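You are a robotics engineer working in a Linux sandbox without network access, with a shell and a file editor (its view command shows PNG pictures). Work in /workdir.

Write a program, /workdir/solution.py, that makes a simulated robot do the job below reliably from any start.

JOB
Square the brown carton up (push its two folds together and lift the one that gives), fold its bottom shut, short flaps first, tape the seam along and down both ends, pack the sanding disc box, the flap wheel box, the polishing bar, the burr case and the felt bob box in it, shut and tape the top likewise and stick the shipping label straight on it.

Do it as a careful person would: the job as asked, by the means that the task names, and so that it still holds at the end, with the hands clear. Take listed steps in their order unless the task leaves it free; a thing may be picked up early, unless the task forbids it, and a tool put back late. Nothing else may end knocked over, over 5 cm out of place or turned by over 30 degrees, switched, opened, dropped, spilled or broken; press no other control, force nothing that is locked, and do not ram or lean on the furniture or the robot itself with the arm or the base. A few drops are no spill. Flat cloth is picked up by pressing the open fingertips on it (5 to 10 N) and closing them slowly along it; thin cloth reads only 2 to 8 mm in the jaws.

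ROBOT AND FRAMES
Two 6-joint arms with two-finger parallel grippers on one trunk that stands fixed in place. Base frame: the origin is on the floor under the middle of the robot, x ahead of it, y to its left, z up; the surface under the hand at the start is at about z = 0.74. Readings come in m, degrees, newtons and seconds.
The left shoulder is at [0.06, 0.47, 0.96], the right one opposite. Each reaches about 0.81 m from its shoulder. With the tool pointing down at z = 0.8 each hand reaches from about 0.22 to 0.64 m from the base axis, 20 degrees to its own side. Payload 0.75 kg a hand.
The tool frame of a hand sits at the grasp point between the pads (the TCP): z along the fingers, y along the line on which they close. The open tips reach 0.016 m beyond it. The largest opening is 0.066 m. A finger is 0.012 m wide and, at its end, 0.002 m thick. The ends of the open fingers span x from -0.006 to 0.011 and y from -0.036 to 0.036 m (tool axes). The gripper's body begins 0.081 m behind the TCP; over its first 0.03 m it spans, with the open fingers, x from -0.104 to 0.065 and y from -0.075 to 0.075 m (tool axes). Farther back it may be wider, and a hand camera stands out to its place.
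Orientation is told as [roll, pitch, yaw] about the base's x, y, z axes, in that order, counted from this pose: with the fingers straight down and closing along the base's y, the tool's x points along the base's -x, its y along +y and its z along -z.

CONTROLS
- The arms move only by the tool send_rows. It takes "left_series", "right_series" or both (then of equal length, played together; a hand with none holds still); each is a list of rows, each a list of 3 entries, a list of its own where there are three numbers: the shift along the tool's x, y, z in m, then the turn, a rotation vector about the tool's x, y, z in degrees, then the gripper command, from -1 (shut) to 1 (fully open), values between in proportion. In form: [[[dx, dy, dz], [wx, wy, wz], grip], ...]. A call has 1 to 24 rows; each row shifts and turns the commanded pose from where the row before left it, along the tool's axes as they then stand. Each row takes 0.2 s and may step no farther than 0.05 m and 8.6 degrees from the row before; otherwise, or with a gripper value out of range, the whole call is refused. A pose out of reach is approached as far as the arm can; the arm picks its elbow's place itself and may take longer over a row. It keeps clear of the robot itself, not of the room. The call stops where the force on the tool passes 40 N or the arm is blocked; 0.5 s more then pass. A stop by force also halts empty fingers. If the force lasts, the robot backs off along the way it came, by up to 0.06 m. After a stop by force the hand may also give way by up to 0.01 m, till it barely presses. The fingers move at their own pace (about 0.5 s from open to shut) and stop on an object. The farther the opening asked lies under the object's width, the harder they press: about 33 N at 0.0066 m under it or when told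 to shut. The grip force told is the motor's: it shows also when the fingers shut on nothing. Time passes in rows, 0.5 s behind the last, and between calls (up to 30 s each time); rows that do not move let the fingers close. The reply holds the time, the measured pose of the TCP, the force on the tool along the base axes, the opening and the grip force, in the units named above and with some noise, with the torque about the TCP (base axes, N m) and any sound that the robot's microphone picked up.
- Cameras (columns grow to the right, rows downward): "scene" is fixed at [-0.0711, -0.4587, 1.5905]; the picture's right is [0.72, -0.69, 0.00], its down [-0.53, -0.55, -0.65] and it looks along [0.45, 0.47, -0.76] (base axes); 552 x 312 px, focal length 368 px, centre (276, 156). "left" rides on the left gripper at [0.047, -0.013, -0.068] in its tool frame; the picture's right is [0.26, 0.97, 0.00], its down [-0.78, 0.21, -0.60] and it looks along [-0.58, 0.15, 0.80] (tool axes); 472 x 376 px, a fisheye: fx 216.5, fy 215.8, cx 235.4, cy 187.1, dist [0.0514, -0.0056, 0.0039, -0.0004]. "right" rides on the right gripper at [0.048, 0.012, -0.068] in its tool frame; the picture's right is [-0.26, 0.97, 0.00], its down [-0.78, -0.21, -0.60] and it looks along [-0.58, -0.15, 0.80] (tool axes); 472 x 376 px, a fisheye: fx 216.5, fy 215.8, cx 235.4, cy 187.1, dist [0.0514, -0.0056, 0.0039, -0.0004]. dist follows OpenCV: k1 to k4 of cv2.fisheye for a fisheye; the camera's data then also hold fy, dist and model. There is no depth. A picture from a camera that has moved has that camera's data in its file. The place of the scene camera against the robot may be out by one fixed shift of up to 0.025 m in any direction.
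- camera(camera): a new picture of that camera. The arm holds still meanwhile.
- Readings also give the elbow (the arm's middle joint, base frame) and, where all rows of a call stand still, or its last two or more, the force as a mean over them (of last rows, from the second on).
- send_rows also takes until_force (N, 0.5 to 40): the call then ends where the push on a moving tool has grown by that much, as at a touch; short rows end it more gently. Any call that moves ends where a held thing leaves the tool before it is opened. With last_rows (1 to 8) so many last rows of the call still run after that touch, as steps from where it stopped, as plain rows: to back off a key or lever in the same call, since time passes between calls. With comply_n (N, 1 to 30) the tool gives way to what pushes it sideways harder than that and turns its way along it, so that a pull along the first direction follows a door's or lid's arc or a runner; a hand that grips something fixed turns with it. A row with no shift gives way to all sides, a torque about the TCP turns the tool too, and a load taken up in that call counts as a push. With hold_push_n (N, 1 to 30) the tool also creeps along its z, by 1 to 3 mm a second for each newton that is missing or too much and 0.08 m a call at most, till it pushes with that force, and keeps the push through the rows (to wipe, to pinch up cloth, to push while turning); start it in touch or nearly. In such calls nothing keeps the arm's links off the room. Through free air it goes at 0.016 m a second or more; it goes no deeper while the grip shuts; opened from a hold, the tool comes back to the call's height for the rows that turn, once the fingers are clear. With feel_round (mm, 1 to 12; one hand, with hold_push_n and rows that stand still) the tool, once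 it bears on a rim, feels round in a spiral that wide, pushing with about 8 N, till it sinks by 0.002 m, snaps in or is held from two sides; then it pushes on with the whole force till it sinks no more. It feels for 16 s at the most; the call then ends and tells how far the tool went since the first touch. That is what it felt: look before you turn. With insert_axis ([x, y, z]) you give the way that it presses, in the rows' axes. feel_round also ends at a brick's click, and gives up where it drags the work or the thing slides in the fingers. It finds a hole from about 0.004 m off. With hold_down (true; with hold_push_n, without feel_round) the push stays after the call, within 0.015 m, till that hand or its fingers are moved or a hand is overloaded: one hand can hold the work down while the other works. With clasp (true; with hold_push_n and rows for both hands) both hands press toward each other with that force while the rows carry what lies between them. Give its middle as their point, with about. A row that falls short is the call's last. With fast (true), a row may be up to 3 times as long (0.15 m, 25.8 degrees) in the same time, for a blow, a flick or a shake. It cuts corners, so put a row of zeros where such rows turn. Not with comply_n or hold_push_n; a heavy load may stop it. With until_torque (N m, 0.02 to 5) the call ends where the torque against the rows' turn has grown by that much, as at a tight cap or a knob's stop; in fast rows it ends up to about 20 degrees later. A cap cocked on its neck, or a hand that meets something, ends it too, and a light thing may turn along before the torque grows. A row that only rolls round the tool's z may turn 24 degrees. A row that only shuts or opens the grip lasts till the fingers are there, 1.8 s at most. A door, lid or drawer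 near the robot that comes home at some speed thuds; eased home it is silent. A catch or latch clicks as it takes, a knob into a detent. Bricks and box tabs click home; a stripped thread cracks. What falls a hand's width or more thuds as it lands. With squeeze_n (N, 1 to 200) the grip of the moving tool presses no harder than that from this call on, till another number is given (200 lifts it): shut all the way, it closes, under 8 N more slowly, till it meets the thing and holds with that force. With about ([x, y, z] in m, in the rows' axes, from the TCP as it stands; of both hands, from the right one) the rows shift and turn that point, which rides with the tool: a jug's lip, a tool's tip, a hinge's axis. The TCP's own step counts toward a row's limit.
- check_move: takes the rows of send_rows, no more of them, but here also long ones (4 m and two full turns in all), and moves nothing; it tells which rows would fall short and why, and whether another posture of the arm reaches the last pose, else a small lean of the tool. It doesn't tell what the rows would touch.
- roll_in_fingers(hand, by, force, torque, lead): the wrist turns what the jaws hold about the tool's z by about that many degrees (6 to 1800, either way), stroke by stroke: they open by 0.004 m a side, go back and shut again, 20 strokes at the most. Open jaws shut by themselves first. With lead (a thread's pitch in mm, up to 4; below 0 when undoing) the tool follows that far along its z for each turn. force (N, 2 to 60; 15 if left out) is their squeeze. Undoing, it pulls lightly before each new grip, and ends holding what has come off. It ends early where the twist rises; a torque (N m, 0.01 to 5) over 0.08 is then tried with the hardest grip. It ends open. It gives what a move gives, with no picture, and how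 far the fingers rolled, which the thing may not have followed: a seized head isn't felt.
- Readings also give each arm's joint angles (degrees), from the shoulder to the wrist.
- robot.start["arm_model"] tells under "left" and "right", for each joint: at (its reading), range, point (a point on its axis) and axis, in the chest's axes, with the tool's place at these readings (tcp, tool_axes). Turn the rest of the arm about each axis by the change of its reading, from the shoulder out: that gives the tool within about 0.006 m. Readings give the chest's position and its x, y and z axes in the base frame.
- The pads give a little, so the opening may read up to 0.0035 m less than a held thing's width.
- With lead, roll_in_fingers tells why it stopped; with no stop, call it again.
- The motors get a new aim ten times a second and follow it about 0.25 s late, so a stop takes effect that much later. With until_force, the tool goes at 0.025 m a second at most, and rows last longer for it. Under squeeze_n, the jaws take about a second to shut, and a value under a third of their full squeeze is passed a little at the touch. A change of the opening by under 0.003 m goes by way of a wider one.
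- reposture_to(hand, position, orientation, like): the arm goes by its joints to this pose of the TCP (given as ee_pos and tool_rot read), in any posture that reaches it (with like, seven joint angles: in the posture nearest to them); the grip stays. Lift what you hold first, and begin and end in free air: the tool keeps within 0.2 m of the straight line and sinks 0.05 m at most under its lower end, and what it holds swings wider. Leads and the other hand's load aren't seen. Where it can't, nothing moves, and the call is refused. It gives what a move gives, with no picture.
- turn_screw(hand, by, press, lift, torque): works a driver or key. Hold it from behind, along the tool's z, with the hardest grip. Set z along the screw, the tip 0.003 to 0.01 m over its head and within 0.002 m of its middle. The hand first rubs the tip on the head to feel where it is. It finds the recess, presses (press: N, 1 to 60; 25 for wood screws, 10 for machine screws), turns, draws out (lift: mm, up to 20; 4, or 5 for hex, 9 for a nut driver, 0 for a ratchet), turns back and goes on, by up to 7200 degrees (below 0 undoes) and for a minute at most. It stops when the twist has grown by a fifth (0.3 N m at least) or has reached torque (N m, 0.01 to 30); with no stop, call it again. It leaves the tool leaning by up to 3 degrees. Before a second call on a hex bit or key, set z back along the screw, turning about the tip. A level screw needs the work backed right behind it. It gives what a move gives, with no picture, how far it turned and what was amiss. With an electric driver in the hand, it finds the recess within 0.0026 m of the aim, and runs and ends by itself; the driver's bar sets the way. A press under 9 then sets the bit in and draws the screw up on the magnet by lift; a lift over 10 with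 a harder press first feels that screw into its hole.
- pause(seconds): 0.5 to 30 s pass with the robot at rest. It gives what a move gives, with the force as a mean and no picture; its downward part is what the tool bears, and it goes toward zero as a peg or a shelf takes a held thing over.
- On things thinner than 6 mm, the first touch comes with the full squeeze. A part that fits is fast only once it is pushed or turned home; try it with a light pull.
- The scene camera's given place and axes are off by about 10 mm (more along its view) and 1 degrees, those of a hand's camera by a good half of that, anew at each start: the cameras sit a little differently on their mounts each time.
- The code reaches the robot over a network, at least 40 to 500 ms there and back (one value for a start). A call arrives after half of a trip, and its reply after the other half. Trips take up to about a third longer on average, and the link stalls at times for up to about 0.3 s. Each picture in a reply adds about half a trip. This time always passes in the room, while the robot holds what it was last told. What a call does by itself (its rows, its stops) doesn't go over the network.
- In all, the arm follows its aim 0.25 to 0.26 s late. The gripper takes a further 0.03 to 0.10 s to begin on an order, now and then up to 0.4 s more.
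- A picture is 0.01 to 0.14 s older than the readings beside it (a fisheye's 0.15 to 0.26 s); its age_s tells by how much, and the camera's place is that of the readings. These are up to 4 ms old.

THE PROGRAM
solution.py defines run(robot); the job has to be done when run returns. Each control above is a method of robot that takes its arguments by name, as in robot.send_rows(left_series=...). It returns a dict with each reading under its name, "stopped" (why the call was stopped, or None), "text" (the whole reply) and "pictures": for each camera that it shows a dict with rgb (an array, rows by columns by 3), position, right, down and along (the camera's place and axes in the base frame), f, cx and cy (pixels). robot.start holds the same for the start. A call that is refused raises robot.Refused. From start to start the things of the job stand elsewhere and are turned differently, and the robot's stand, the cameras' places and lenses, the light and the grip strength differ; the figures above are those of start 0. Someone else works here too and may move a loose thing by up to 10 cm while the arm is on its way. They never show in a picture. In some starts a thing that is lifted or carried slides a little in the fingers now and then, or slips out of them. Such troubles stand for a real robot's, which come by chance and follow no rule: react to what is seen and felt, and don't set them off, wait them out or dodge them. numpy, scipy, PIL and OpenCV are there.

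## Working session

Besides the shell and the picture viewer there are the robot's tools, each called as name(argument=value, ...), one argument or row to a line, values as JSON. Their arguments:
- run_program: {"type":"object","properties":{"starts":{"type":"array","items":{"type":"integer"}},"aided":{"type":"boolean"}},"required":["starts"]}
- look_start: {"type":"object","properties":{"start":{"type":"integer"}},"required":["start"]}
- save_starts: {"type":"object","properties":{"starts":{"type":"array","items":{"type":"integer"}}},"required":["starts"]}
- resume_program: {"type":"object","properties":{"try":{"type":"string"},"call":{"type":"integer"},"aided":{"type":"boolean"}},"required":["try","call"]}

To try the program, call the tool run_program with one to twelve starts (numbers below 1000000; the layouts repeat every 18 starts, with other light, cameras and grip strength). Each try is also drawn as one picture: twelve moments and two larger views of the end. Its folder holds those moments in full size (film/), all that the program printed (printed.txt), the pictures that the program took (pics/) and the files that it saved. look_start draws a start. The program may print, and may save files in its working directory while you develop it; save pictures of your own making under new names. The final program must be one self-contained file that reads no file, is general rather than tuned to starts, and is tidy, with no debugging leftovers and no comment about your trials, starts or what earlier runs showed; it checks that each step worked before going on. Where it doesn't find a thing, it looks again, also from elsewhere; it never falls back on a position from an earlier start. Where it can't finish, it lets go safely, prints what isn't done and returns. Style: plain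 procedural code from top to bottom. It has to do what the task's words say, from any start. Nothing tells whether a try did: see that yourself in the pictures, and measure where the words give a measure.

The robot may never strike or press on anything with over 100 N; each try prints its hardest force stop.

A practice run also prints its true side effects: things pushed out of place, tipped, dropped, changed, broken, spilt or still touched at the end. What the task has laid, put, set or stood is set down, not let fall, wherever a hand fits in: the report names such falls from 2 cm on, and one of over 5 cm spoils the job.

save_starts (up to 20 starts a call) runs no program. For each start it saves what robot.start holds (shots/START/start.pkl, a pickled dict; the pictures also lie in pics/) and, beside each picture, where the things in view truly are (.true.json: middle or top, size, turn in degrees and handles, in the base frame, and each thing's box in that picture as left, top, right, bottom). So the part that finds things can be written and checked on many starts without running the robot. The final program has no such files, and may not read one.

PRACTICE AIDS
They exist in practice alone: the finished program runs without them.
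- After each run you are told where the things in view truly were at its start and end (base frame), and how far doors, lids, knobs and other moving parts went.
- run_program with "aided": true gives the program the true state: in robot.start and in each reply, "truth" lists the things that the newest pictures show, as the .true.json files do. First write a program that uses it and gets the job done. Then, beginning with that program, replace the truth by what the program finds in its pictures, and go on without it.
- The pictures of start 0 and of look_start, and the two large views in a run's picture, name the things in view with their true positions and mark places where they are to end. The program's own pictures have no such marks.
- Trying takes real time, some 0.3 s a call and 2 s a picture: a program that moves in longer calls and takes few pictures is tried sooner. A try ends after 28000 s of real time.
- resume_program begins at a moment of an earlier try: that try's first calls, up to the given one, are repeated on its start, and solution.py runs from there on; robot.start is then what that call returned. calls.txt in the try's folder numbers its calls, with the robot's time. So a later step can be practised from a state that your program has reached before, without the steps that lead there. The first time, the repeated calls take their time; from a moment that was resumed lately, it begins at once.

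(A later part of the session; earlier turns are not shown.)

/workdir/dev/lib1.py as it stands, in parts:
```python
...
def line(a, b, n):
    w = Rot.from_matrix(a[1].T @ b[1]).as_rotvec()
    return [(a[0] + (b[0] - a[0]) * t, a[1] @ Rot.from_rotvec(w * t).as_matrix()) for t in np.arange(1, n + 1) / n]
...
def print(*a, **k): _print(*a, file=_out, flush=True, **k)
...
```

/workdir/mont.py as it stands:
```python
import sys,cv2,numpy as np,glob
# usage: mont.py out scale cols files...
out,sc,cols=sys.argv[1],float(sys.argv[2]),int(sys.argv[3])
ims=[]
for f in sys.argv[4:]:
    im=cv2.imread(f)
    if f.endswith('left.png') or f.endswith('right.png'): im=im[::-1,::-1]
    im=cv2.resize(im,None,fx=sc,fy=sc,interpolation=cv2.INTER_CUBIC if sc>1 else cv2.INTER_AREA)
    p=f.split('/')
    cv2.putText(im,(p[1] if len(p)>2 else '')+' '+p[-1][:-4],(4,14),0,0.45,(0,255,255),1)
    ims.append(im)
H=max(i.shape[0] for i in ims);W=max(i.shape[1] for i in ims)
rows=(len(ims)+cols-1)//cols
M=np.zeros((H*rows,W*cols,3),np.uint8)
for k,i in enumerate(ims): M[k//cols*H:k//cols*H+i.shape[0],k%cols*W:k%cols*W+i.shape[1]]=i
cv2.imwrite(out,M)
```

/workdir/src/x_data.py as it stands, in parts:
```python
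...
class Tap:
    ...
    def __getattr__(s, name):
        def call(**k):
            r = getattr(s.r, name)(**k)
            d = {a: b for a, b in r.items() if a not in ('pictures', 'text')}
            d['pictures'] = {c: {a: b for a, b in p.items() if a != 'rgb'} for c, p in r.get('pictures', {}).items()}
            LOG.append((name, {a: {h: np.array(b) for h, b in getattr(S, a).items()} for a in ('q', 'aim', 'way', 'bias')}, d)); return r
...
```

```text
truly, at the start (base frame, m): brown carton middle [0.356, 0.14, 0.742], turned -101.0 degrees; sanding disc box middle [0.372, 0.536, 0.759], turned 117.0 degrees; brown carton inside top [0.315, 0.148, 0.818], turned -101.0 degrees; flap wheel box middle [0.264, 0.333, 0.758], turned 93.0 degrees; polishing bar middle [0.363, 0.385, 0.753], turned -43.0 degrees; burr case middle [0.304, -0.396, 0.751], turned -89.0 degrees; felt bob box middle [0.442, -0.333, 0.757], turned 76.0 degrees; shipping label middle [0.579, 0.294, 0.815], turned -91.0 degrees; brown carton back wall middle [0.328, -0.008, 0.751], turned to 178.0 degrees (shut 90.0, open 0.0); brown carton back bottom flap middle [0.244, 0.009, 0.751], turned to 0.0 degrees (shut 90.0, open 0.0); brown carton back top flap middle [0.413, -0.024, 0.751], turned to 0.0 degrees (shut 90.0, open 0.0); brown carton left wall middle [0.363, 0.174, 0.748], turned to 2.0 degrees (shut 90.0, open 0.0); brown carton left bottom flap middle [0.282, 0.19, 0.748], turned to 0.0 degrees (shut 90.0, open 0.0); brown carton front bottom flap middle [0.272, 0.156, 0.742], turned to 0.0 degrees (shut 90.0, open 0.0); label feeder middle [0.617, 0.294, 0.777], turned -91.0 degrees; brown carton left top flap middle [0.444, 0.159, 0.748], turned to 0.0 degrees (shut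 90.0, open 0.0)
truly, at the end (base frame, m): sanding disc box middle [0.372, 0.536, 0.759], turned 117.0 degrees; brown carton inside top [0.315, 0.148, 0.818], turned -101.0 degrees; flap wheel box middle [0.264, 0.333, 0.758], turned 93.0 degrees; polishing bar middle [0.363, 0.385, 0.753], turned -43.0 degrees; burr case middle [0.304, -0.396, 0.751], turned -89.0 degrees; felt bob box middle [0.442, -0.333, 0.757], turned 76.0 degrees; shipping label middle [0.579, 0.294, 0.815], turned -91.0 degrees; brown carton right top flap middle [0.403, -0.057, 0.744], turned to -0.0 degrees (shut 90.0, open 0.0); red tape gun middle [0.51, -0.216, 0.769], turned 3.0 degrees; brown carton right wall middle [0.322, -0.042, 0.744], turned to 2.0 degrees (shut 90.0, open 0.0); brown carton back top flap middle [0.413, -0.024, 0.751], turned to 0.0 degrees (shut 90.0, open 0.0); brown carton back wall middle [0.328, -0.008, 0.751], turned to 178.0 degrees (shut 90.0, open 0.0); brown carton right bottom flap middle [0.241, -0.027, 0.744], turned to -0.0 degrees (shut 90.0, open 0.0); brown carton back bottom flap middle [0.244, 0.009, 0.751], turned to 0.0 degrees (shut 90.0, open 0.0); brown carton left bottom flap middle [0.282, 0.19, 0.748], turned to 0.0 degrees (shut 90.0, open 0.0); brown carton left wall middle [0.363, 0.174, 0.748], turned to 2.0 degrees (shut 90.0, open 0.0)
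truly, parts that move: brown carton back wall turns from 90 (shut) to 0 (open) degrees: 178 at the start, 178 to 178 on the way, 178 at the end; brown carton back bottom flap turns from 90 (shut) to 0 (open) degrees: 0 at the start, 0 to 0 on the way, 0 at the end; brown carton back top flap turns from 90 (shut) to 0 (open) degrees: 0 at the start, 0 to 0 on the way, 0 at the end; brown carton left wall turns from 90 (shut) to 0 (open) degrees: 2 at the start, 2 to 2 on the way, 2 at the end; brown carton left bottom flap turns from 90 (shut) to 0 (open) degrees: 0 at the start, 0 to 0 on the way, 0 at the end; brown carton front bottom flap turns from 90 (shut) to 0 (open) degrees: 0 at the start, 0 to 0 on the way, 0 at the end; brown carton left top flap turns from 90 (shut) to 0 (open) degrees: 0 at the start, 0 to 0 on the way, 0 at the end; brown carton front top flap turns from 90 (shut) to 0 (open) degrees: 0 at the start, 0 to 0 on the way, 0 at the end

start 7: the program ran to its end; ended at 146 s after 99 calls; force stops 0; side effects: none; picture: runs/043_start7/film.png
truly, at the start (base frame, m): sanding disc box middle [0.383, 0.287, 0.759], turned -108.0 degrees; brown carton inside top [0.269, 0.073, 0.818], turned -88.0 degrees; flap wheel box middle [0.373, 0.423, 0.758], turned -6.0 degrees; polishing bar middle [0.586, 0.164, 0.753], turned -114.0 degrees; burr case middle [0.39, -0.424, 0.751], turned -167.0 degrees; felt bob box middle [0.339, -0.502, 0.757], turned 167.0 degrees; shipping label middle [0.547, 0.316, 0.815], turned -59.0 degrees; brown carton back wall middle [0.316, -0.075, 0.751], turned to 178.0 degrees (shut 90.0, open 0.0); brown carton back top flap middle [0.403, -0.072, 0.751], turned to 0.0 degrees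 (shut 90.0, open 0.0); brown carton back bottom flap middle [0.23, -0.078, 0.751], turned to 0.0 degrees (shut 90.0, open 0.0); brown carton left wall middle [0.31, 0.109, 0.748], turned to 2.0 degrees (shut 90.0, open 0.0); brown carton left top flap middle [0.392, 0.112, 0.748], turned to 0.0 degrees (shut 90.0, open 0.0); brown carton left bottom flap middle [0.228, 0.107, 0.748], turned to 0.0 degrees (shut 90.0, open 0.0); red tape gun middle [0.479, -0.246, 0.769], turned -4.0 degrees; brown carton front top flap middle [0.398, 0.077, 0.742], turned to 0.0 degrees (shut 90.0, open 0.0); brown carton front bottom flap middle [0.225, 0.071, 0.742], turned to 0.0 degrees (shut 90.0, open 0.0)
truly, at the end (base frame, m): brown carton middle [0.311, 0.074, 0.742], turned -88.0 degrees; sanding disc box middle [0.383, 0.287, 0.759], turned -108.0 degrees; brown carton inside top [0.269, 0.073, 0.818], turned -88.0 degrees; flap wheel box middle [0.373, 0.423, 0.758], turned -6.0 degrees; polishing bar middle [0.586, 0.164, 0.753], turned -114.0 degrees; burr case middle [0.39, -0.424, 0.751], turned -167.0 degrees; felt bob box middle [0.339, -0.502, 0.757], turned 167.0 degrees; shipping label middle [0.547, 0.316, 0.815], turned -59.0 degrees; brown carton right bottom flap middle [0.235, -0.113, 0.744], turned to -0.0 degrees (shut 90.0, open 0.0); brown carton back bottom flap middle [0.23, -0.078, 0.751], turned to 0.0 degrees (shut 90.0, open 0.0); brown carton back wall middle [0.316, -0.075, 0.751], turned to 178.0 degrees (shut 90.0, open 0.0); brown carton back top flap middle [0.403, -0.072, 0.751], turned to 0.0 degrees (shut 90.0, open 0.0); brown carton front bottom flap middle [0.225, 0.071, 0.742], turned to 0.0 degrees (shut 90.0, open 0.0); brown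 carton left bottom flap middle [0.228, 0.107, 0.748], turned to 0.0 degrees (shut 90.0, open 0.0); label feeder middle [0.579, 0.335, 0.777], turned -59.0 degrees; brown carton left wall middle [0.31, 0.109, 0.748], turned to 2.0 degrees (shut 90.0, open 0.0)
truly, parts that move: brown carton back wall turns from 90 (shut) to 0 (open) degrees: 178 at the start, 178 to 178 on the way, 178 at the end; brown carton back top flap turns from 90 (shut) to 0 (open) degrees: 0 at the start, 0 to 0 on the way, 0 at the end; brown carton back bottom flap turns from 90 (shut) to 0 (open) degrees: 0 at the start, 0 to 0 on the way, 0 at the end; brown carton left wall turns from 90 (shut) to 0 (open) degrees: 2 at the start, 2 to 2 on the way, 2 at the end; brown carton left top flap turns from 90 (shut) to 0 (open) degrees: 0 at the start, 0 to 0 on the way, 0 at the end; brown carton left bottom flap turns from 90 (shut) to 0 (open) degrees: 0 at the start, 0 to 0 on the way, 0 at the end; brown carton front top flap turns from 90 (shut) to 0 (open) degrees: 0 at the start, 0 to 0 on the way, 0 at the end; brown carton front bottom flap turns from 90 (shut) to 0 (open) degrees: 0 at the start, 0 to 0 on the way, 0 at the end

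start 8: the program ran to its end; ended at 182 s after 101 calls; force stops 0; side effects: none; picture: runs/043_start8/film.png
truly, at the start (base frame, m): sanding disc box middle [0.416, 0.315, 0.759], turned 57.0 degrees; brown carton inside top [0.427, 0.065, 0.818], turned -90.0 degrees; flap wheel box middle [0.44, 0.504, 0.758], turned 57.0 degrees; polishing bar middle [0.536, 0.335, 0.753], turned 146.0 degrees; burr case middle [0.432, -0.42, 0.751], turned 3.0 degrees; felt bob box middle [0.591, -0.437, 0.757], turned 32.0 degrees; shipping label middle [0.654, 0.286, 0.815], turned -124.0 degrees; brown carton left bottom flap middle [0.386, 0.1, 0.748], turned to 0.0 degrees (shut 90.0, open 0.0); brown carton left wall middle [0.469, 0.1, 0.748], turned to 2.0 degrees (shut 90.0, open 0.0); brown carton front bottom flap middle [0.382, 0.065, 0.742], turned to 0.0 degrees (shut 90.0, open 0.0); brown carton left top flap middle [0.551, 0.1, 0.748], turned to 0.0 degrees (shut 90.0, open 0.0); brown carton back bottom flap middle [0.382, -0.085, 0.751], turned to 0.0 degrees (shut 90.0, open 0.0); brown carton back wall middle [0.468, -0.085, 0.751], turned to 178.0 degrees (shut 90.0, open 0.0); label feeder middle [0.686, 0.265, 0.777], turned -124.0 degrees; brown carton back top flap middle [0.555, -0.085, 0.751], turned to 0.0 degrees (shut 90.0, open 0.0)
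truly, at the end (base frame, m): sanding disc box middle [0.416, 0.315, 0.759], turned 57.0 degrees; brown carton inside top [0.427, 0.065, 0.818], turned -90.0 degrees; flap wheel box middle [0.44, 0.504, 0.758], turned 57.0 degrees; polishing bar middle [0.536, 0.335, 0.753], turned 146.0 degrees; burr case middle [0.432, -0.42, 0.751], turned 3.0 degrees; felt bob box middle [0.591, -0.437, 0.757], turned 32.0 degrees; shipping label middle [0.654, 0.286, 0.815], turned -124.0 degrees; brown carton back bottom flap middle [0.382, -0.085, 0.751], turned to 0.0 degrees (shut 90.0, open 0.0); brown carton right bottom flap middle [0.386, -0.12, 0.744], turned to -0.0 degrees (shut 90.0, open 0.0); brown carton front bottom flap middle [0.382, 0.065, 0.742], turned to 0.0 degrees (shut 90.0, open 0.0); brown carton back wall middle [0.468, -0.085, 0.751], turned to 178.0 degrees (shut 90.0, open 0.0); brown carton left bottom flap middle [0.386, 0.1, 0.748], turned to 0.0 degrees (shut 90.0, open 0.0); brown carton left wall middle [0.469, 0.1, 0.748], turned to 2.0 degrees (shut 90.0, open 0.0); brown carton back top flap middle [0.555, -0.085, 0.751], turned to 0.0 degrees (shut 90.0, open 0.0); brown carton left top flap middle [0.551, 0.1, 0.748], turned to 0.0 degrees (shut 90.0, open 0.0)
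truly, parts that move: brown carton left bottom flap turns from 90 (shut) to 0 (open) degrees: 0 at the start, 0 to 0 on the way, 0 at the end; brown carton left wall turns from 90 (shut) to 0 (open) degrees: 2 at the start, 2 to 2 on the way, 2 at the end; brown carton front bottom flap turns from 90 (shut) to 0 (open) degrees: 0 at the start, 0 to 0 on the way, 0 at the end; brown carton left top flap turns from 90 (shut) to 0 (open) degrees: 0 at the start, 0 to 0 on the way, 0 at the end; brown carton back bottom flap turns from 90 (shut) to 0 (open) degrees: 0 at the start, 0 to 0 on the way, 0 at the end; brown carton back wall turns from 90 (shut) to 0 (open) degrees: 178 at the start, 178 to 178 on the way, 178 at the end; brown carton back top flap turns from 90 (shut) to 0 (open) degrees: 0 at the start, 0 to 0 on the way, 0 at the end; brown carton right bottom flap turns from 90 (shut) to 0 (open) degrees: -0 at the start, -0 to -0 on the way, -0 at the end

start 9: the program ran to its end; ended at 153 s after 99 calls; force stops 0; side effects: none; picture: runs/043_start9/film.png
truly, at the start (base frame, m): sanding disc box middle [0.353, 0.426, 0.759], turned -76.0 degrees; brown carton inside top [0.403, 0.181, 0.818], turned -117.0 degrees; flap wheel box middle [0.295, 0.521, 0.758], turned -171.0 degrees; polishing bar middle [0.406, 0.56, 0.753], turned 131.0 degrees; burr case middle [0.323, -0.317, 0.751], turned -84.0 degrees; felt bob box middle [0.427, -0.337, 0.757], turned -28.0 degrees; shipping label middle [0.52, 0.491, 0.815], turned -77.0 degrees; brown carton back bottom flap middle [0.295, 0.067, 0.751], turned to 0.0 degrees (shut 90.0, open 0.0); brown carton back wall middle [0.372, 0.028, 0.751], turned to 178.0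 degrees (shut 90.0, open 0.0); brown carton back top flap middle [0.449, -0.011, 0.751], turned to 0.0 degrees (shut 90.0, open 0.0); brown carton left bottom flap middle [0.382, 0.23, 0.748], turned to 0.0 degrees (shut 90.0, open 0.0); brown carton front bottom flap middle [0.363, 0.201, 0.742], turned to 0.0 degrees (shut 90.0, open 0.0); red tape gun middle [0.456, -0.154, 0.769], turned 8.0 degrees; label feeder middle [0.557, 0.5, 0.777], turned -77.0 degrees; brown carton left wall middle [0.456, 0.193, 0.748], turned to 2.0 degrees (shut 90.0, open 0.0); brown carton front top flap middle [0.517, 0.123, 0.742], turned to 0.0 degrees (shut 90.0, open 0.0)
truly, at the end (base frame, m): sanding disc box middle [0.353, 0.426, 0.759], turned -76.0 degrees; brown carton inside top [0.403, 0.181, 0.818], turned -117.0 degrees; flap wheel box middle [0.295, 0.521, 0.758], turned -171.0 degrees; polishing bar middle [0.406, 0.56, 0.753], turned 131.0 degrees; burr case middle [0.323, -0.317, 0.751], turned -84.0 degrees; felt bob box middle [0.427, -0.337, 0.757], turned -28.0 degrees; shipping label middle [0.52, 0.491, 0.815], turned -77.0 degrees; red tape gun middle [0.456, -0.154, 0.769], turned 8.0 degrees; brown carton right top flap middle [0.43, -0.04, 0.744], turned to -0.0 degrees (shut 90.0, open 0.0); brown carton right wall middle [0.356, -0.003, 0.744], turned to 2.0 degrees (shut 90.0, open 0.0); brown carton back top flap middle [0.449, -0.011, 0.751], turned to 0.0 degrees (shut 90.0, open 0.0); brown carton back wall middle [0.372, 0.028, 0.751], turned to 178.0 degrees (shut 90.0, open 0.0); brown carton right bottom flap middle [0.283, 0.034, 0.744], turned to -0.0 degrees (shut 90.0, open 0.0); label feeder middle [0.557, 0.5, 0.777], turned -77.0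 degrees; brown carton left bottom flap middle [0.382, 0.23, 0.748], turned to 0.0 degrees (shut 90.0, open 0.0); brown carton back bottom flap middle [0.295, 0.067, 0.751], turned to 0.0 degrees (shut 90.0, open 0.0)
truly, parts that move: brown carton back bottom flap turns from 90 (shut) to 0 (open) degrees: 0 at the start, 0 to 0 on the way, 0 at the end; brown carton back wall turns from 90 (shut) to 0 (open) degrees: 178 at the start, 178 to 178 on the way, 178 at the end; brown carton back top flap turns from 90 (shut) to 0 (open) degrees: 0 at the start, 0 to 0 on the way, 0 at the end; brown carton left bottom flap turns from 90 (shut) to 0 (open) degrees: 0 at the start, 0 to 0 on the way, 0 at the end; brown carton front bottom flap turns from 90 (shut) to 0 (open) degrees: 0 at the start, 0 to 0 on the way, 0 at the end; brown carton left wall turns from 90 (shut) to 0 (open) degrees: 2 at the start, 2 to 2 on the way, 2 at the end; brown carton front top flap turns from 90 (shut) to 0 (open) degrees: 0 at the start, 0 to 0 on the way, 0 at the end; brown carton left top flap turns from 90 (shut) to 0 (open) degrees: 0 at the start, 0 to 0 on the way, 0 at the end

start 10: the program ran to its end; ended at 162 s after 102 calls; force stops 0; side effects: none; picture: runs/043_start10/film.png
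truly, at the start (base frame, m): sanding disc box middle [0.363, 0.309, 0.759], turned 42.0 degrees; brown carton inside top [0.303, 0.1, 0.818], turned -90.0 degrees; flap wheel box middle [0.246, 0.445, 0.758], turned -136.0 degrees; polishing bar middle [0.561, 0.139, 0.753], turned -170.0 degrees; burr case middle [0.283, -0.48, 0.751], turned 35.0 degrees; felt bob box middle [0.391, -0.41, 0.757], turned -14.0 degrees; shipping label middle [0.473, 0.345, 0.815], turned -90.0 degrees; brown carton back bottom flap middle [0.259, -0.05, 0.751], turned to 0.0 degrees (shut 90.0, open 0.0); brown carton back wall middle [0.345, -0.05, 0.751], turned to 178.0 degrees (shut 90.0, open 0.0); brown carton back top flap middle [0.431, -0.05, 0.751], turned to 0.0 degrees (shut 90.0, open 0.0); brown carton front bottom flap middle [0.259, 0.1, 0.742], turned to 0.0 degrees (shut 90.0, open 0.0); brown carton left wall middle [0.345, 0.135, 0.748], turned to 2.0 degrees (shut 90.0, open 0.0); brown carton left bottom flap middle [0.263, 0.135, 0.748], turned to 0.0 degrees (shut 90.0, open 0.0); brown carton left top flap middle [0.427, 0.135, 0.748], turned to 0.0 degrees (shut 90.0, open 0.0); label feeder middle [0.511, 0.345, 0.777], turned -90.0 degrees; brown carton front top flap middle [0.431, 0.1, 0.742], turned to 0.0 degrees (shut 90.0, open 0.0)
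truly, at the end (base frame, m): sanding disc box middle [0.363, 0.309, 0.759], turned 42.0 degrees; brown carton inside top [0.303, 0.1, 0.818], turned -90.0 degrees; flap wheel box middle [0.246, 0.445, 0.758], turned -136.0 degrees; polishing bar middle [0.561, 0.139, 0.753], turned -170.0 degrees; burr case middle [0.283, -0.48, 0.751], turned 35.0 degrees; felt bob box middle [0.391, -0.41, 0.757], turned -14.0 degrees; shipping label middle [0.473, 0.345, 0.815], turned -90.0 degrees; red tape gun middle [0.364, -0.265, 0.769], turned 0.0 degrees; brown carton right wall middle [0.345, -0.085, 0.744], turned to 2.0 degrees (shut 90.0, open 0.0); brown carton back top flap middle [0.431, -0.05, 0.751], turned to 0.0 degrees (shut 90.0, open 0.0); brown carton back wall middle [0.345, -0.05, 0.751], turned to 178.0 degrees (shut 90.0, open 0.0); brown carton right bottom flap middle [0.263, -0.085, 0.744], turned to -0.0 degrees (shut 90.0, open 0.0); brown carton back bottom flap middle [0.259, -0.05, 0.751], turned to 0.0 degrees (shut 90.0, open 0.0); label feeder middle [0.511, 0.345, 0.777], turned -90.0 degrees; brown carton front top flap middle [0.431, 0.1, 0.742], turned to 0.0 degrees (shut 90.0, open 0.0); brown carton left top flap middle [0.427, 0.135, 0.748], turned to 0.0 degrees (shut 90.0, open 0.0)
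truly, parts that move: brown carton back bottom flap turns from 90 (shut) to 0 (open) degrees: 0 at the start, 0 to 0 on the way, 0 at the end; brown carton back wall turns from 90 (shut) to 0 (open) degrees: 178 at the start, 178 to 178 on the way, 178 at the end; brown carton back top flap turns from 90 (shut) to 0 (open) degrees: 0 at the start, 0 to 0 on the way, 0 at the end; brown carton front bottom flap turns from 90 (shut) to 0 (open) degrees: 0 at the start, 0 to 0 on the way, 0 at the end; brown carton left wall turns from 90 (shut) to 0 (open) degrees: 2 at the start, 2 to 2 on the way, 2 at the end; brown carton left bottom flap turns from 90 (shut) to 0 (open) degrees: 0 at the start, 0 to 0 on the way, 0 at the end; brown carton left top flap turns from 90 (shut) to 0 (open) degrees: 0 at the start, 0 to 0 on the way, 0 at the end; brown carton front top flap turns from 90 (shut) to 0 (open) degrees: 0 at the start, 0 to 0 on the way, 0 at the end

start 11: the program ran to its end; ended at 170 s after 99 calls; force stops 0; side effects: none; picture: runs/043_start11/film.png
truly, at the start (base frame, m): brown carton middle [0.395, 0.1, 0.742], turned -90.0 degrees; sanding disc box middle [0.395, 0.35, 0.759], turned 22.0 degrees; brown carton inside top [0.353, 0.1, 0.818], turned -90.0 degrees; flap wheel box middle [0.293, 0.277, 0.758], turned 104.0 degrees; polishing bar middle [0.311, 0.498, 0.753], turned 170.0 degrees; burr case middle [0.326, -0.464, 0.751], turned -60.0 degrees; felt bob box middle [0.416, -0.443, 0.757], turned -136.0 degrees; shipping label middle [0.523, 0.345, 0.815], turned -90.0 degrees; label feeder middle [0.561, 0.345, 0.777], turned -90.0 degrees; brown carton back bottom flap middle [0.309, -0.05, 0.751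], turned to 0.0 degrees (shut 90.0, open 0.0); brown carton back wall middle [0.395, -0.05, 0.751], turned to 178.0 degrees (shut 90.0, open 0.0); brown carton back top flap middle [0.481, -0.05, 0.751], turned to 0.0 degrees (shut 90.0, open 0.0); brown carton left top flap middle [0.477, 0.135, 0.748], turned to 0.0 degrees (shut 90.0, open 0.0); red tape gun middle [0.414, -0.265, 0.769], turned 0.0 degrees; brown carton front bottom flap middle [0.309, 0.1, 0.742], turned to 0.0 degrees (shut 90.0, open 0.0); brown carton left wall middle [0.395, 0.135, 0.748], turned to 2.0 degrees (shut 90.0, open 0.0)
truly, at the end (base frame, m): sanding disc box middle [0.395, 0.35, 0.759], turned 22.0 degrees; brown carton inside top [0.353, 0.1, 0.818], turned -90.0 degrees; flap wheel box middle [0.293, 0.277, 0.758], turned 104.0 degrees; polishing bar middle [0.311, 0.498, 0.753], turned 170.0 degrees; burr case middle [0.326, -0.464, 0.751], turned -60.0 degrees; felt bob box middle [0.416, -0.443, 0.757], turned -136.0 degrees; shipping label middle [0.523, 0.345, 0.815], turned -90.0 degrees; brown carton back bottom flap middle [0.309, -0.05, 0.751], turned to 0.0 degrees (shut 90.0, open 0.0); brown carton back wall middle [0.395, -0.05, 0.751], turned to 178.0 degrees (shut 90.0, open 0.0); red tape gun middle [0.414, -0.265, 0.769], turned 0.0 degrees; brown carton front bottom flap middle [0.309, 0.1, 0.742], turned to 0.0 degrees (shut 90.0, open 0.0); brown carton back top flap middle [0.481, -0.05, 0.751], turned to 0.0 degrees (shut 90.0, open 0.0); brown carton left bottom flap middle [0.313, 0.135, 0.748], turned to 0.0 degrees (shut 90.0, open 0.0); label feeder middle [0.561, 0.345, 0.777], turned -90.0 degrees; brown carton left wall middle [0.395, 0.135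, 0.748], turned to 2.0 degrees (shut 90.0, open 0.0); brown carton front top flap middle [0.481, 0.1, 0.742], turned to 0.0 degrees (shut 90.0, open 0.0)
truly, parts that move: brown carton back bottom flap turns from 90 (shut) to 0 (open) degrees: 0 at the start, 0 to 0 on the way, 0 at the end; brown carton back wall turns from 90 (shut) to 0 (open) degrees: 178 at the start, 178 to 178 on the way, 178 at the end; brown carton back top flap turns from 90 (shut) to 0 (open) degrees: 0 at the start, 0 to 0 on the way, 0 at the end; brown carton left top flap turns from 90 (shut) to 0 (open) degrees: 0 at the start, 0 to 0 on the way, 0 at the end; brown carton front bottom flap turns from 90 (shut) to 0 (open) degrees: 0 at the start, 0 to 0 on the way, 0 at the end; brown carton left wall turns from 90 (shut) to 0 (open) degrees: 2 at the start, 2 to 2 on the way, 2 at the end; brown carton left bottom flap turns from 90 (shut) to 0 (open) degrees: 0 at the start, 0 to 0 on the way, 0 at the end; brown carton right bottom flap turns from 90 (shut) to 0 (open) degrees: -0 at the start, -0 to -0 on the way, -0 at the end
```

```bash
cd /workdir
ls runs/043_start3 runs/043_start3/pics | head -20; cat runs/043_start*/printed.txt | head; python3 mont.py view/a.png 0.8 4 runs/043_start{0,3,5,7}/pics/*0{07,20,35}_*t.png
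```

```text
runs/043_start3:
calls.txt
film
film.png
log.pkl
pics
printed.txt
solution.py

runs/043_start3/pics:
000_left.json
000_left.png
000_right.json
000_right.png
000_scene.json
000_scene.png
002_scene.json
002_scene.png
003_left.json
003_left.png[ WARN:0@0.017] global loadsave.cpp:275 findDecoder imread_('runs/043_start0/pics/*020_*t.png'): can't open/read file: check file path/integrity
Traceback (most recent call last):
  File "/workdir/mont.py", line 8, in <module>
    im=cv2.resize(im,None,fx=sc,fy=sc,interpolation=cv2.INTER_CUBIC if sc>1 else cv2.INTER_AREA)
cv2.error: OpenCV(4.12.0) /io/opencv/modules/imgproc/src/resize.cpp:4208: error: (-215:Assertion failed) !ssize.empty() in function 'resize'
```

View /workdir/view/a.png

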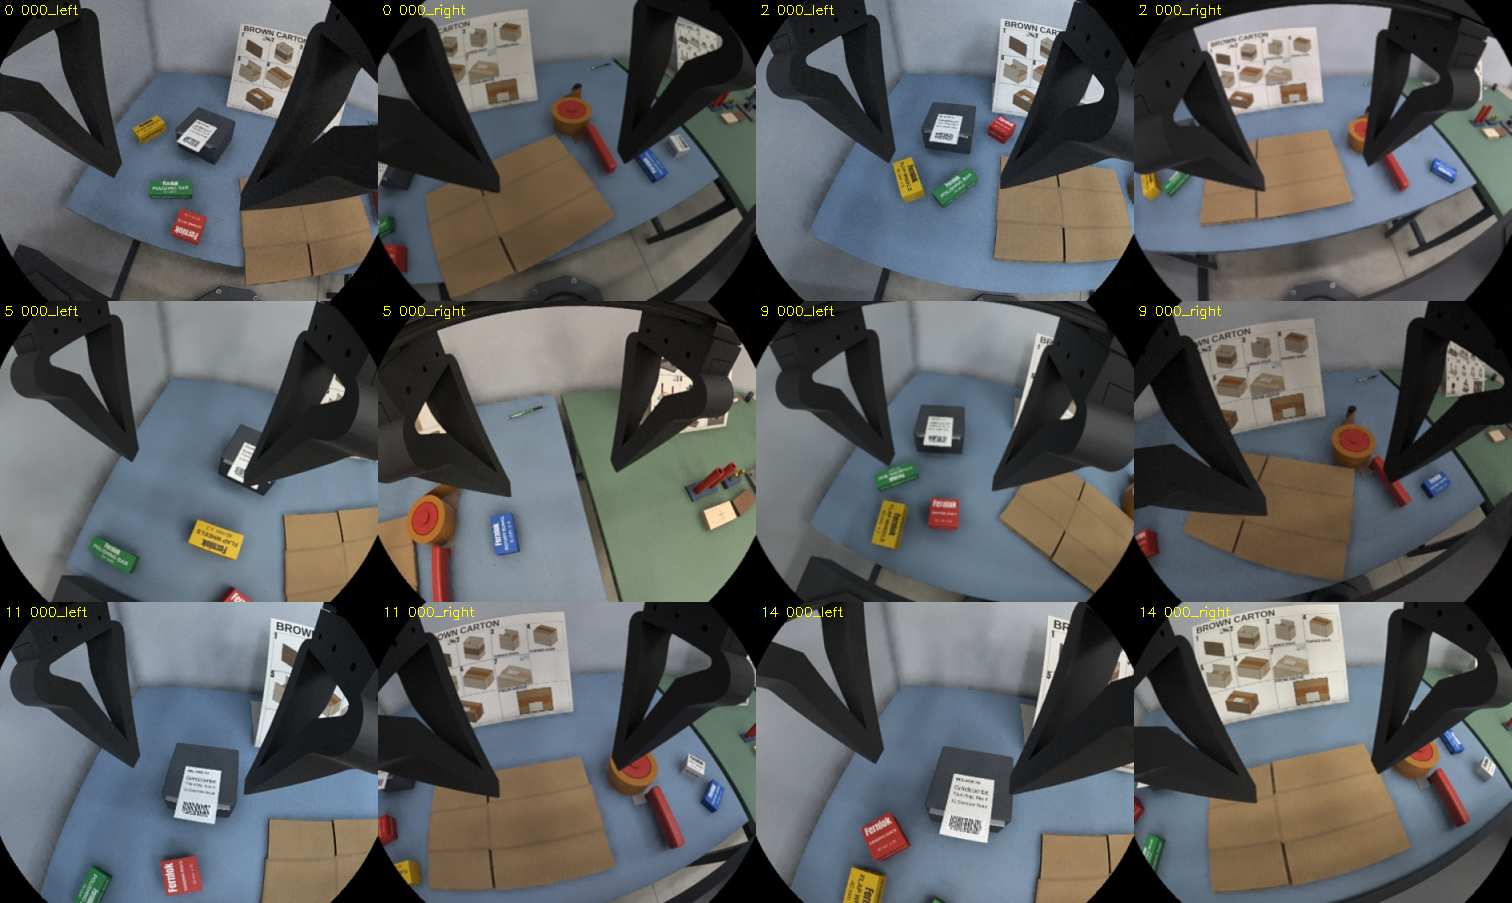

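```bash
cd /workdir && cat > dev/ds.py <<'EOF'
import glob,pickle,json,cv2,numpy as np,sys,time
np.set_printoptions(precision=3,suppress=True,linewidth=200)
def load(d):
    L=pickle.load(open(d+'/log.pkl','rb')); out=[]; T={}
    for i,(name,st,r) in enumerate(L):
        T.update({t['name']:t for t in r.get('truth',[])})
        for c,p in r['pictures'].items():
            p['rgb']=cv2.imread('%s/pics/%03d_%s.png'%(d,i+1,c))[...,::-1].copy(); out.append((c,r))
    return L,out,T
EOF
cat > dev/t1.py <<'EOF'
from ds import *
from vis0 import proj
ims=[]
for s in range(12):
    L,P,T=load('../runs/043_start%d'%s)
    if s==3: print(len(P),[ (n,t.get('centre'),t.get('size'),t.get('yaw')) for n,t in T.items() if 'carton' not in n])
    for h in('left','right'):
        H=np.zeros((200,250))
        for c,r in P:
            if c!=h: continue
            im=cv2.GaussianBlur(r['pictures'][c]['rgb'].astype('f4'),(0,0),0.8)+6; l=np.log(im); ok=im.max(2)>50
            a=(l[...,0]-l[...,2])[ok]; b=(l[...,1]-(l[...,0]+l[...,2])/2)[ok]
            H+=np.histogram2d(-b,a,bins=(200,250),range=[(-1,1),(-1.6,2.4)])[0]
        im=cv2.applyColorMap((np.clip(np.log(H+1)-1.5,0,8)*31).astype('u1'),cv2.COLORMAP_INFERNO)
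        for x in(-1,0,1,2): cv2.line(im,(int((x+1.6)*62.5),0),(int((x+1.6)*62.5),200),(90,90,90))
        for y in(50,100,150): cv2.line(im,(0,y),(250,y),(90,90,90))
        cv2.putText(im,'%d%s'%(s,h[0]),(2,14),0,.5,(255,255,255)); ims.append(im)
cv2.imwrite('../view/a.png',np.vstack([np.hstack(ims[i:i+6]) for i in range(0,24,6)]))
EOF
cd dev && python3 t1.py
```

```text
[ WARN:0@0.315] global loadsave.cpp:275 findDecoder imread_('../runs/043_start0/pics/010_left.png'): can't open/read file: check file path/integrity
Traceback (most recent call last):
  File "/workdir/dev/t1.py", line 5, in <module>
    L,P,T=load('../runs/043_start%d'%s)
          ~~~~^^^^^^^^^^^^^^^^^^^^^^^^^
  File "/workdir/dev/ds.py", line 8, in load
    p['rgb']=cv2.imread('%s/pics/%03d_%s.png'%(d,i+1,c))[...,::-1].copy(); out.append((c,r))
             ~~~~~~~~~~~~~~~~~~~~~~~~~~~~~~~~~~~~~~~~~~~^^^^^^^^^^
TypeError: 'NoneType' object is not subscriptable
```

View /workdir/view/a.png

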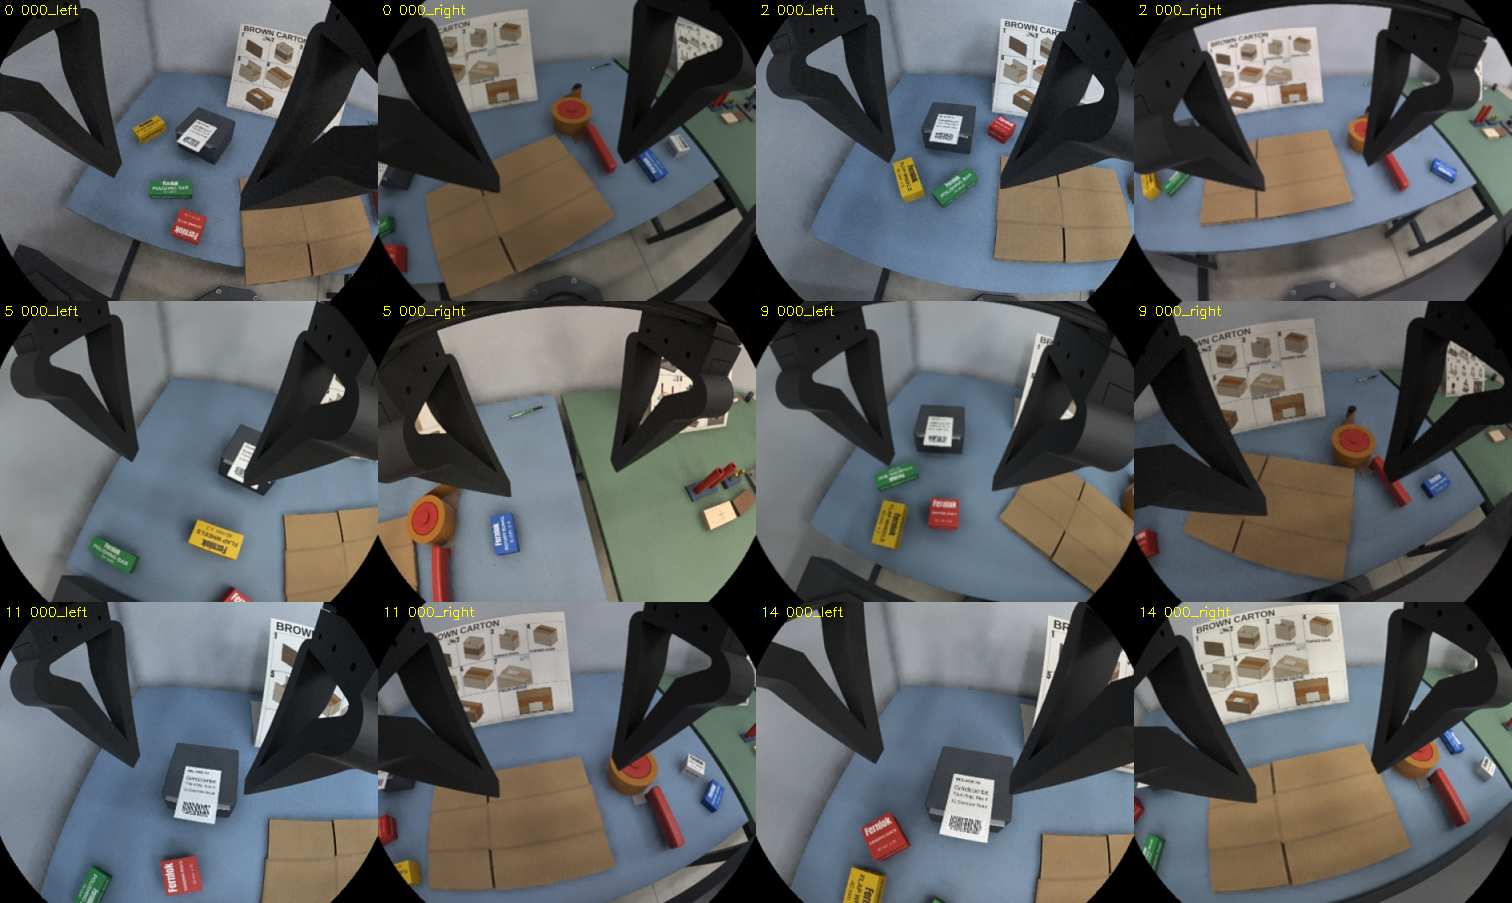

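```bash
cd /workdir && rm view/a.png; ls runs/043_start0/pics/*.png | xargs -n1 basename | tr '\n' ' '; head -14 runs/043_start0/calls.txt
```

```text
000_left.png 000_right.png 000_scene.png 002_scene.png 003_left.png 004_right.png 006_left.png 007_right.png 011_left.png 013_left.png 016_left.png 018_left.png 021_left.png 023_left.png 026_left.png 028_left.png 031_left.png 033_left.png 036_left.png 038_left.png 041_left.png 043_left.png 046_left.png 048_left.png 050_left.png 053_left.png 056_left.png 059_left.png 063_left.png 065_left.png 070_right.png 073_right.png 075_right.png 078_right.png 080_right.png 083_right.png 085_right.png 088_right.png 090_right.png 092_right.png 095_right.png 097_right.png 099_right.png 102_right.png 104_right.png 106_right.png 109_right.png 111_right.png 115_right.png 117_right.png 119_right.png 122_right.png 1 3.0 s send_rows
2 3.2 s camera
3 3.6 s camera
4 3.9 s camera
5 6.5 s send_rows
6 6.7 s camera
7 7.0 s camera
8 11.4 s send_rows
9 13.3 s send_rows
10 13.6 s camera
11 15.9 s send_rows
12 16.1 s camera
13 19.7 s send_rows
14 19.9 s camera
```

```bash
cd /workdir && cat > dev/ds.py <<'EOF'
import glob,pickle,json,cv2,numpy as np,sys,time
np.set_printoptions(precision=3,suppress=True,linewidth=200)
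def load(d):
    L=pickle.load(open(d+'/log.pkl','rb')); T={}
    for name,st,r in L: T.update({t['name']:t for t in r.get('truth',[])})
    out=[(c,r) for name,st,r in L for c in r['pictures']]
    F=sorted(glob.glob(d+'/pics/*.png'),key=lambda f:int(f.split('/')[-1].split('_')[0]))[-len(out):]
    for (c,r),f in zip(out,F):
        assert f.endswith(c+'.png'); r['pictures'][c]['rgb']=cv2.imread(f)[...,::-1].copy(); r['file']=f
    return L,out,T
EOF
cd dev; python3 t1.py
```

```text
49 [('sanding disc box', [0.608, 0.221, 0.759], [0.056, 0.056, 0.038], 14.0), ('flap wheel box', [0.385, 0.429, 0.758], [0.09, 0.046, 0.036], 79.0), ('polishing bar', [0.412, 0.289, 0.753], [0.1, 0.036, 0.026], -106.0), ('burr case', [0.431, -0.4, 0.751], [0.08, 0.045, 0.022], -46.0), ('felt bob box', [0.302, -0.423, 0.757], [0.054, 0.044, 0.034], 90.0), ('shipping label', [0.552, 0.386, 0.815], [0.06, 0.09, 0.0], -120.0), ('label feeder', [0.585, 0.367, 0.777], [0.12, 0.118, 0.075], -120.0), ('red tape gun', [0.476, -0.228, 0.769], [0.307, 0.125, 0.058], 11.0)]
```

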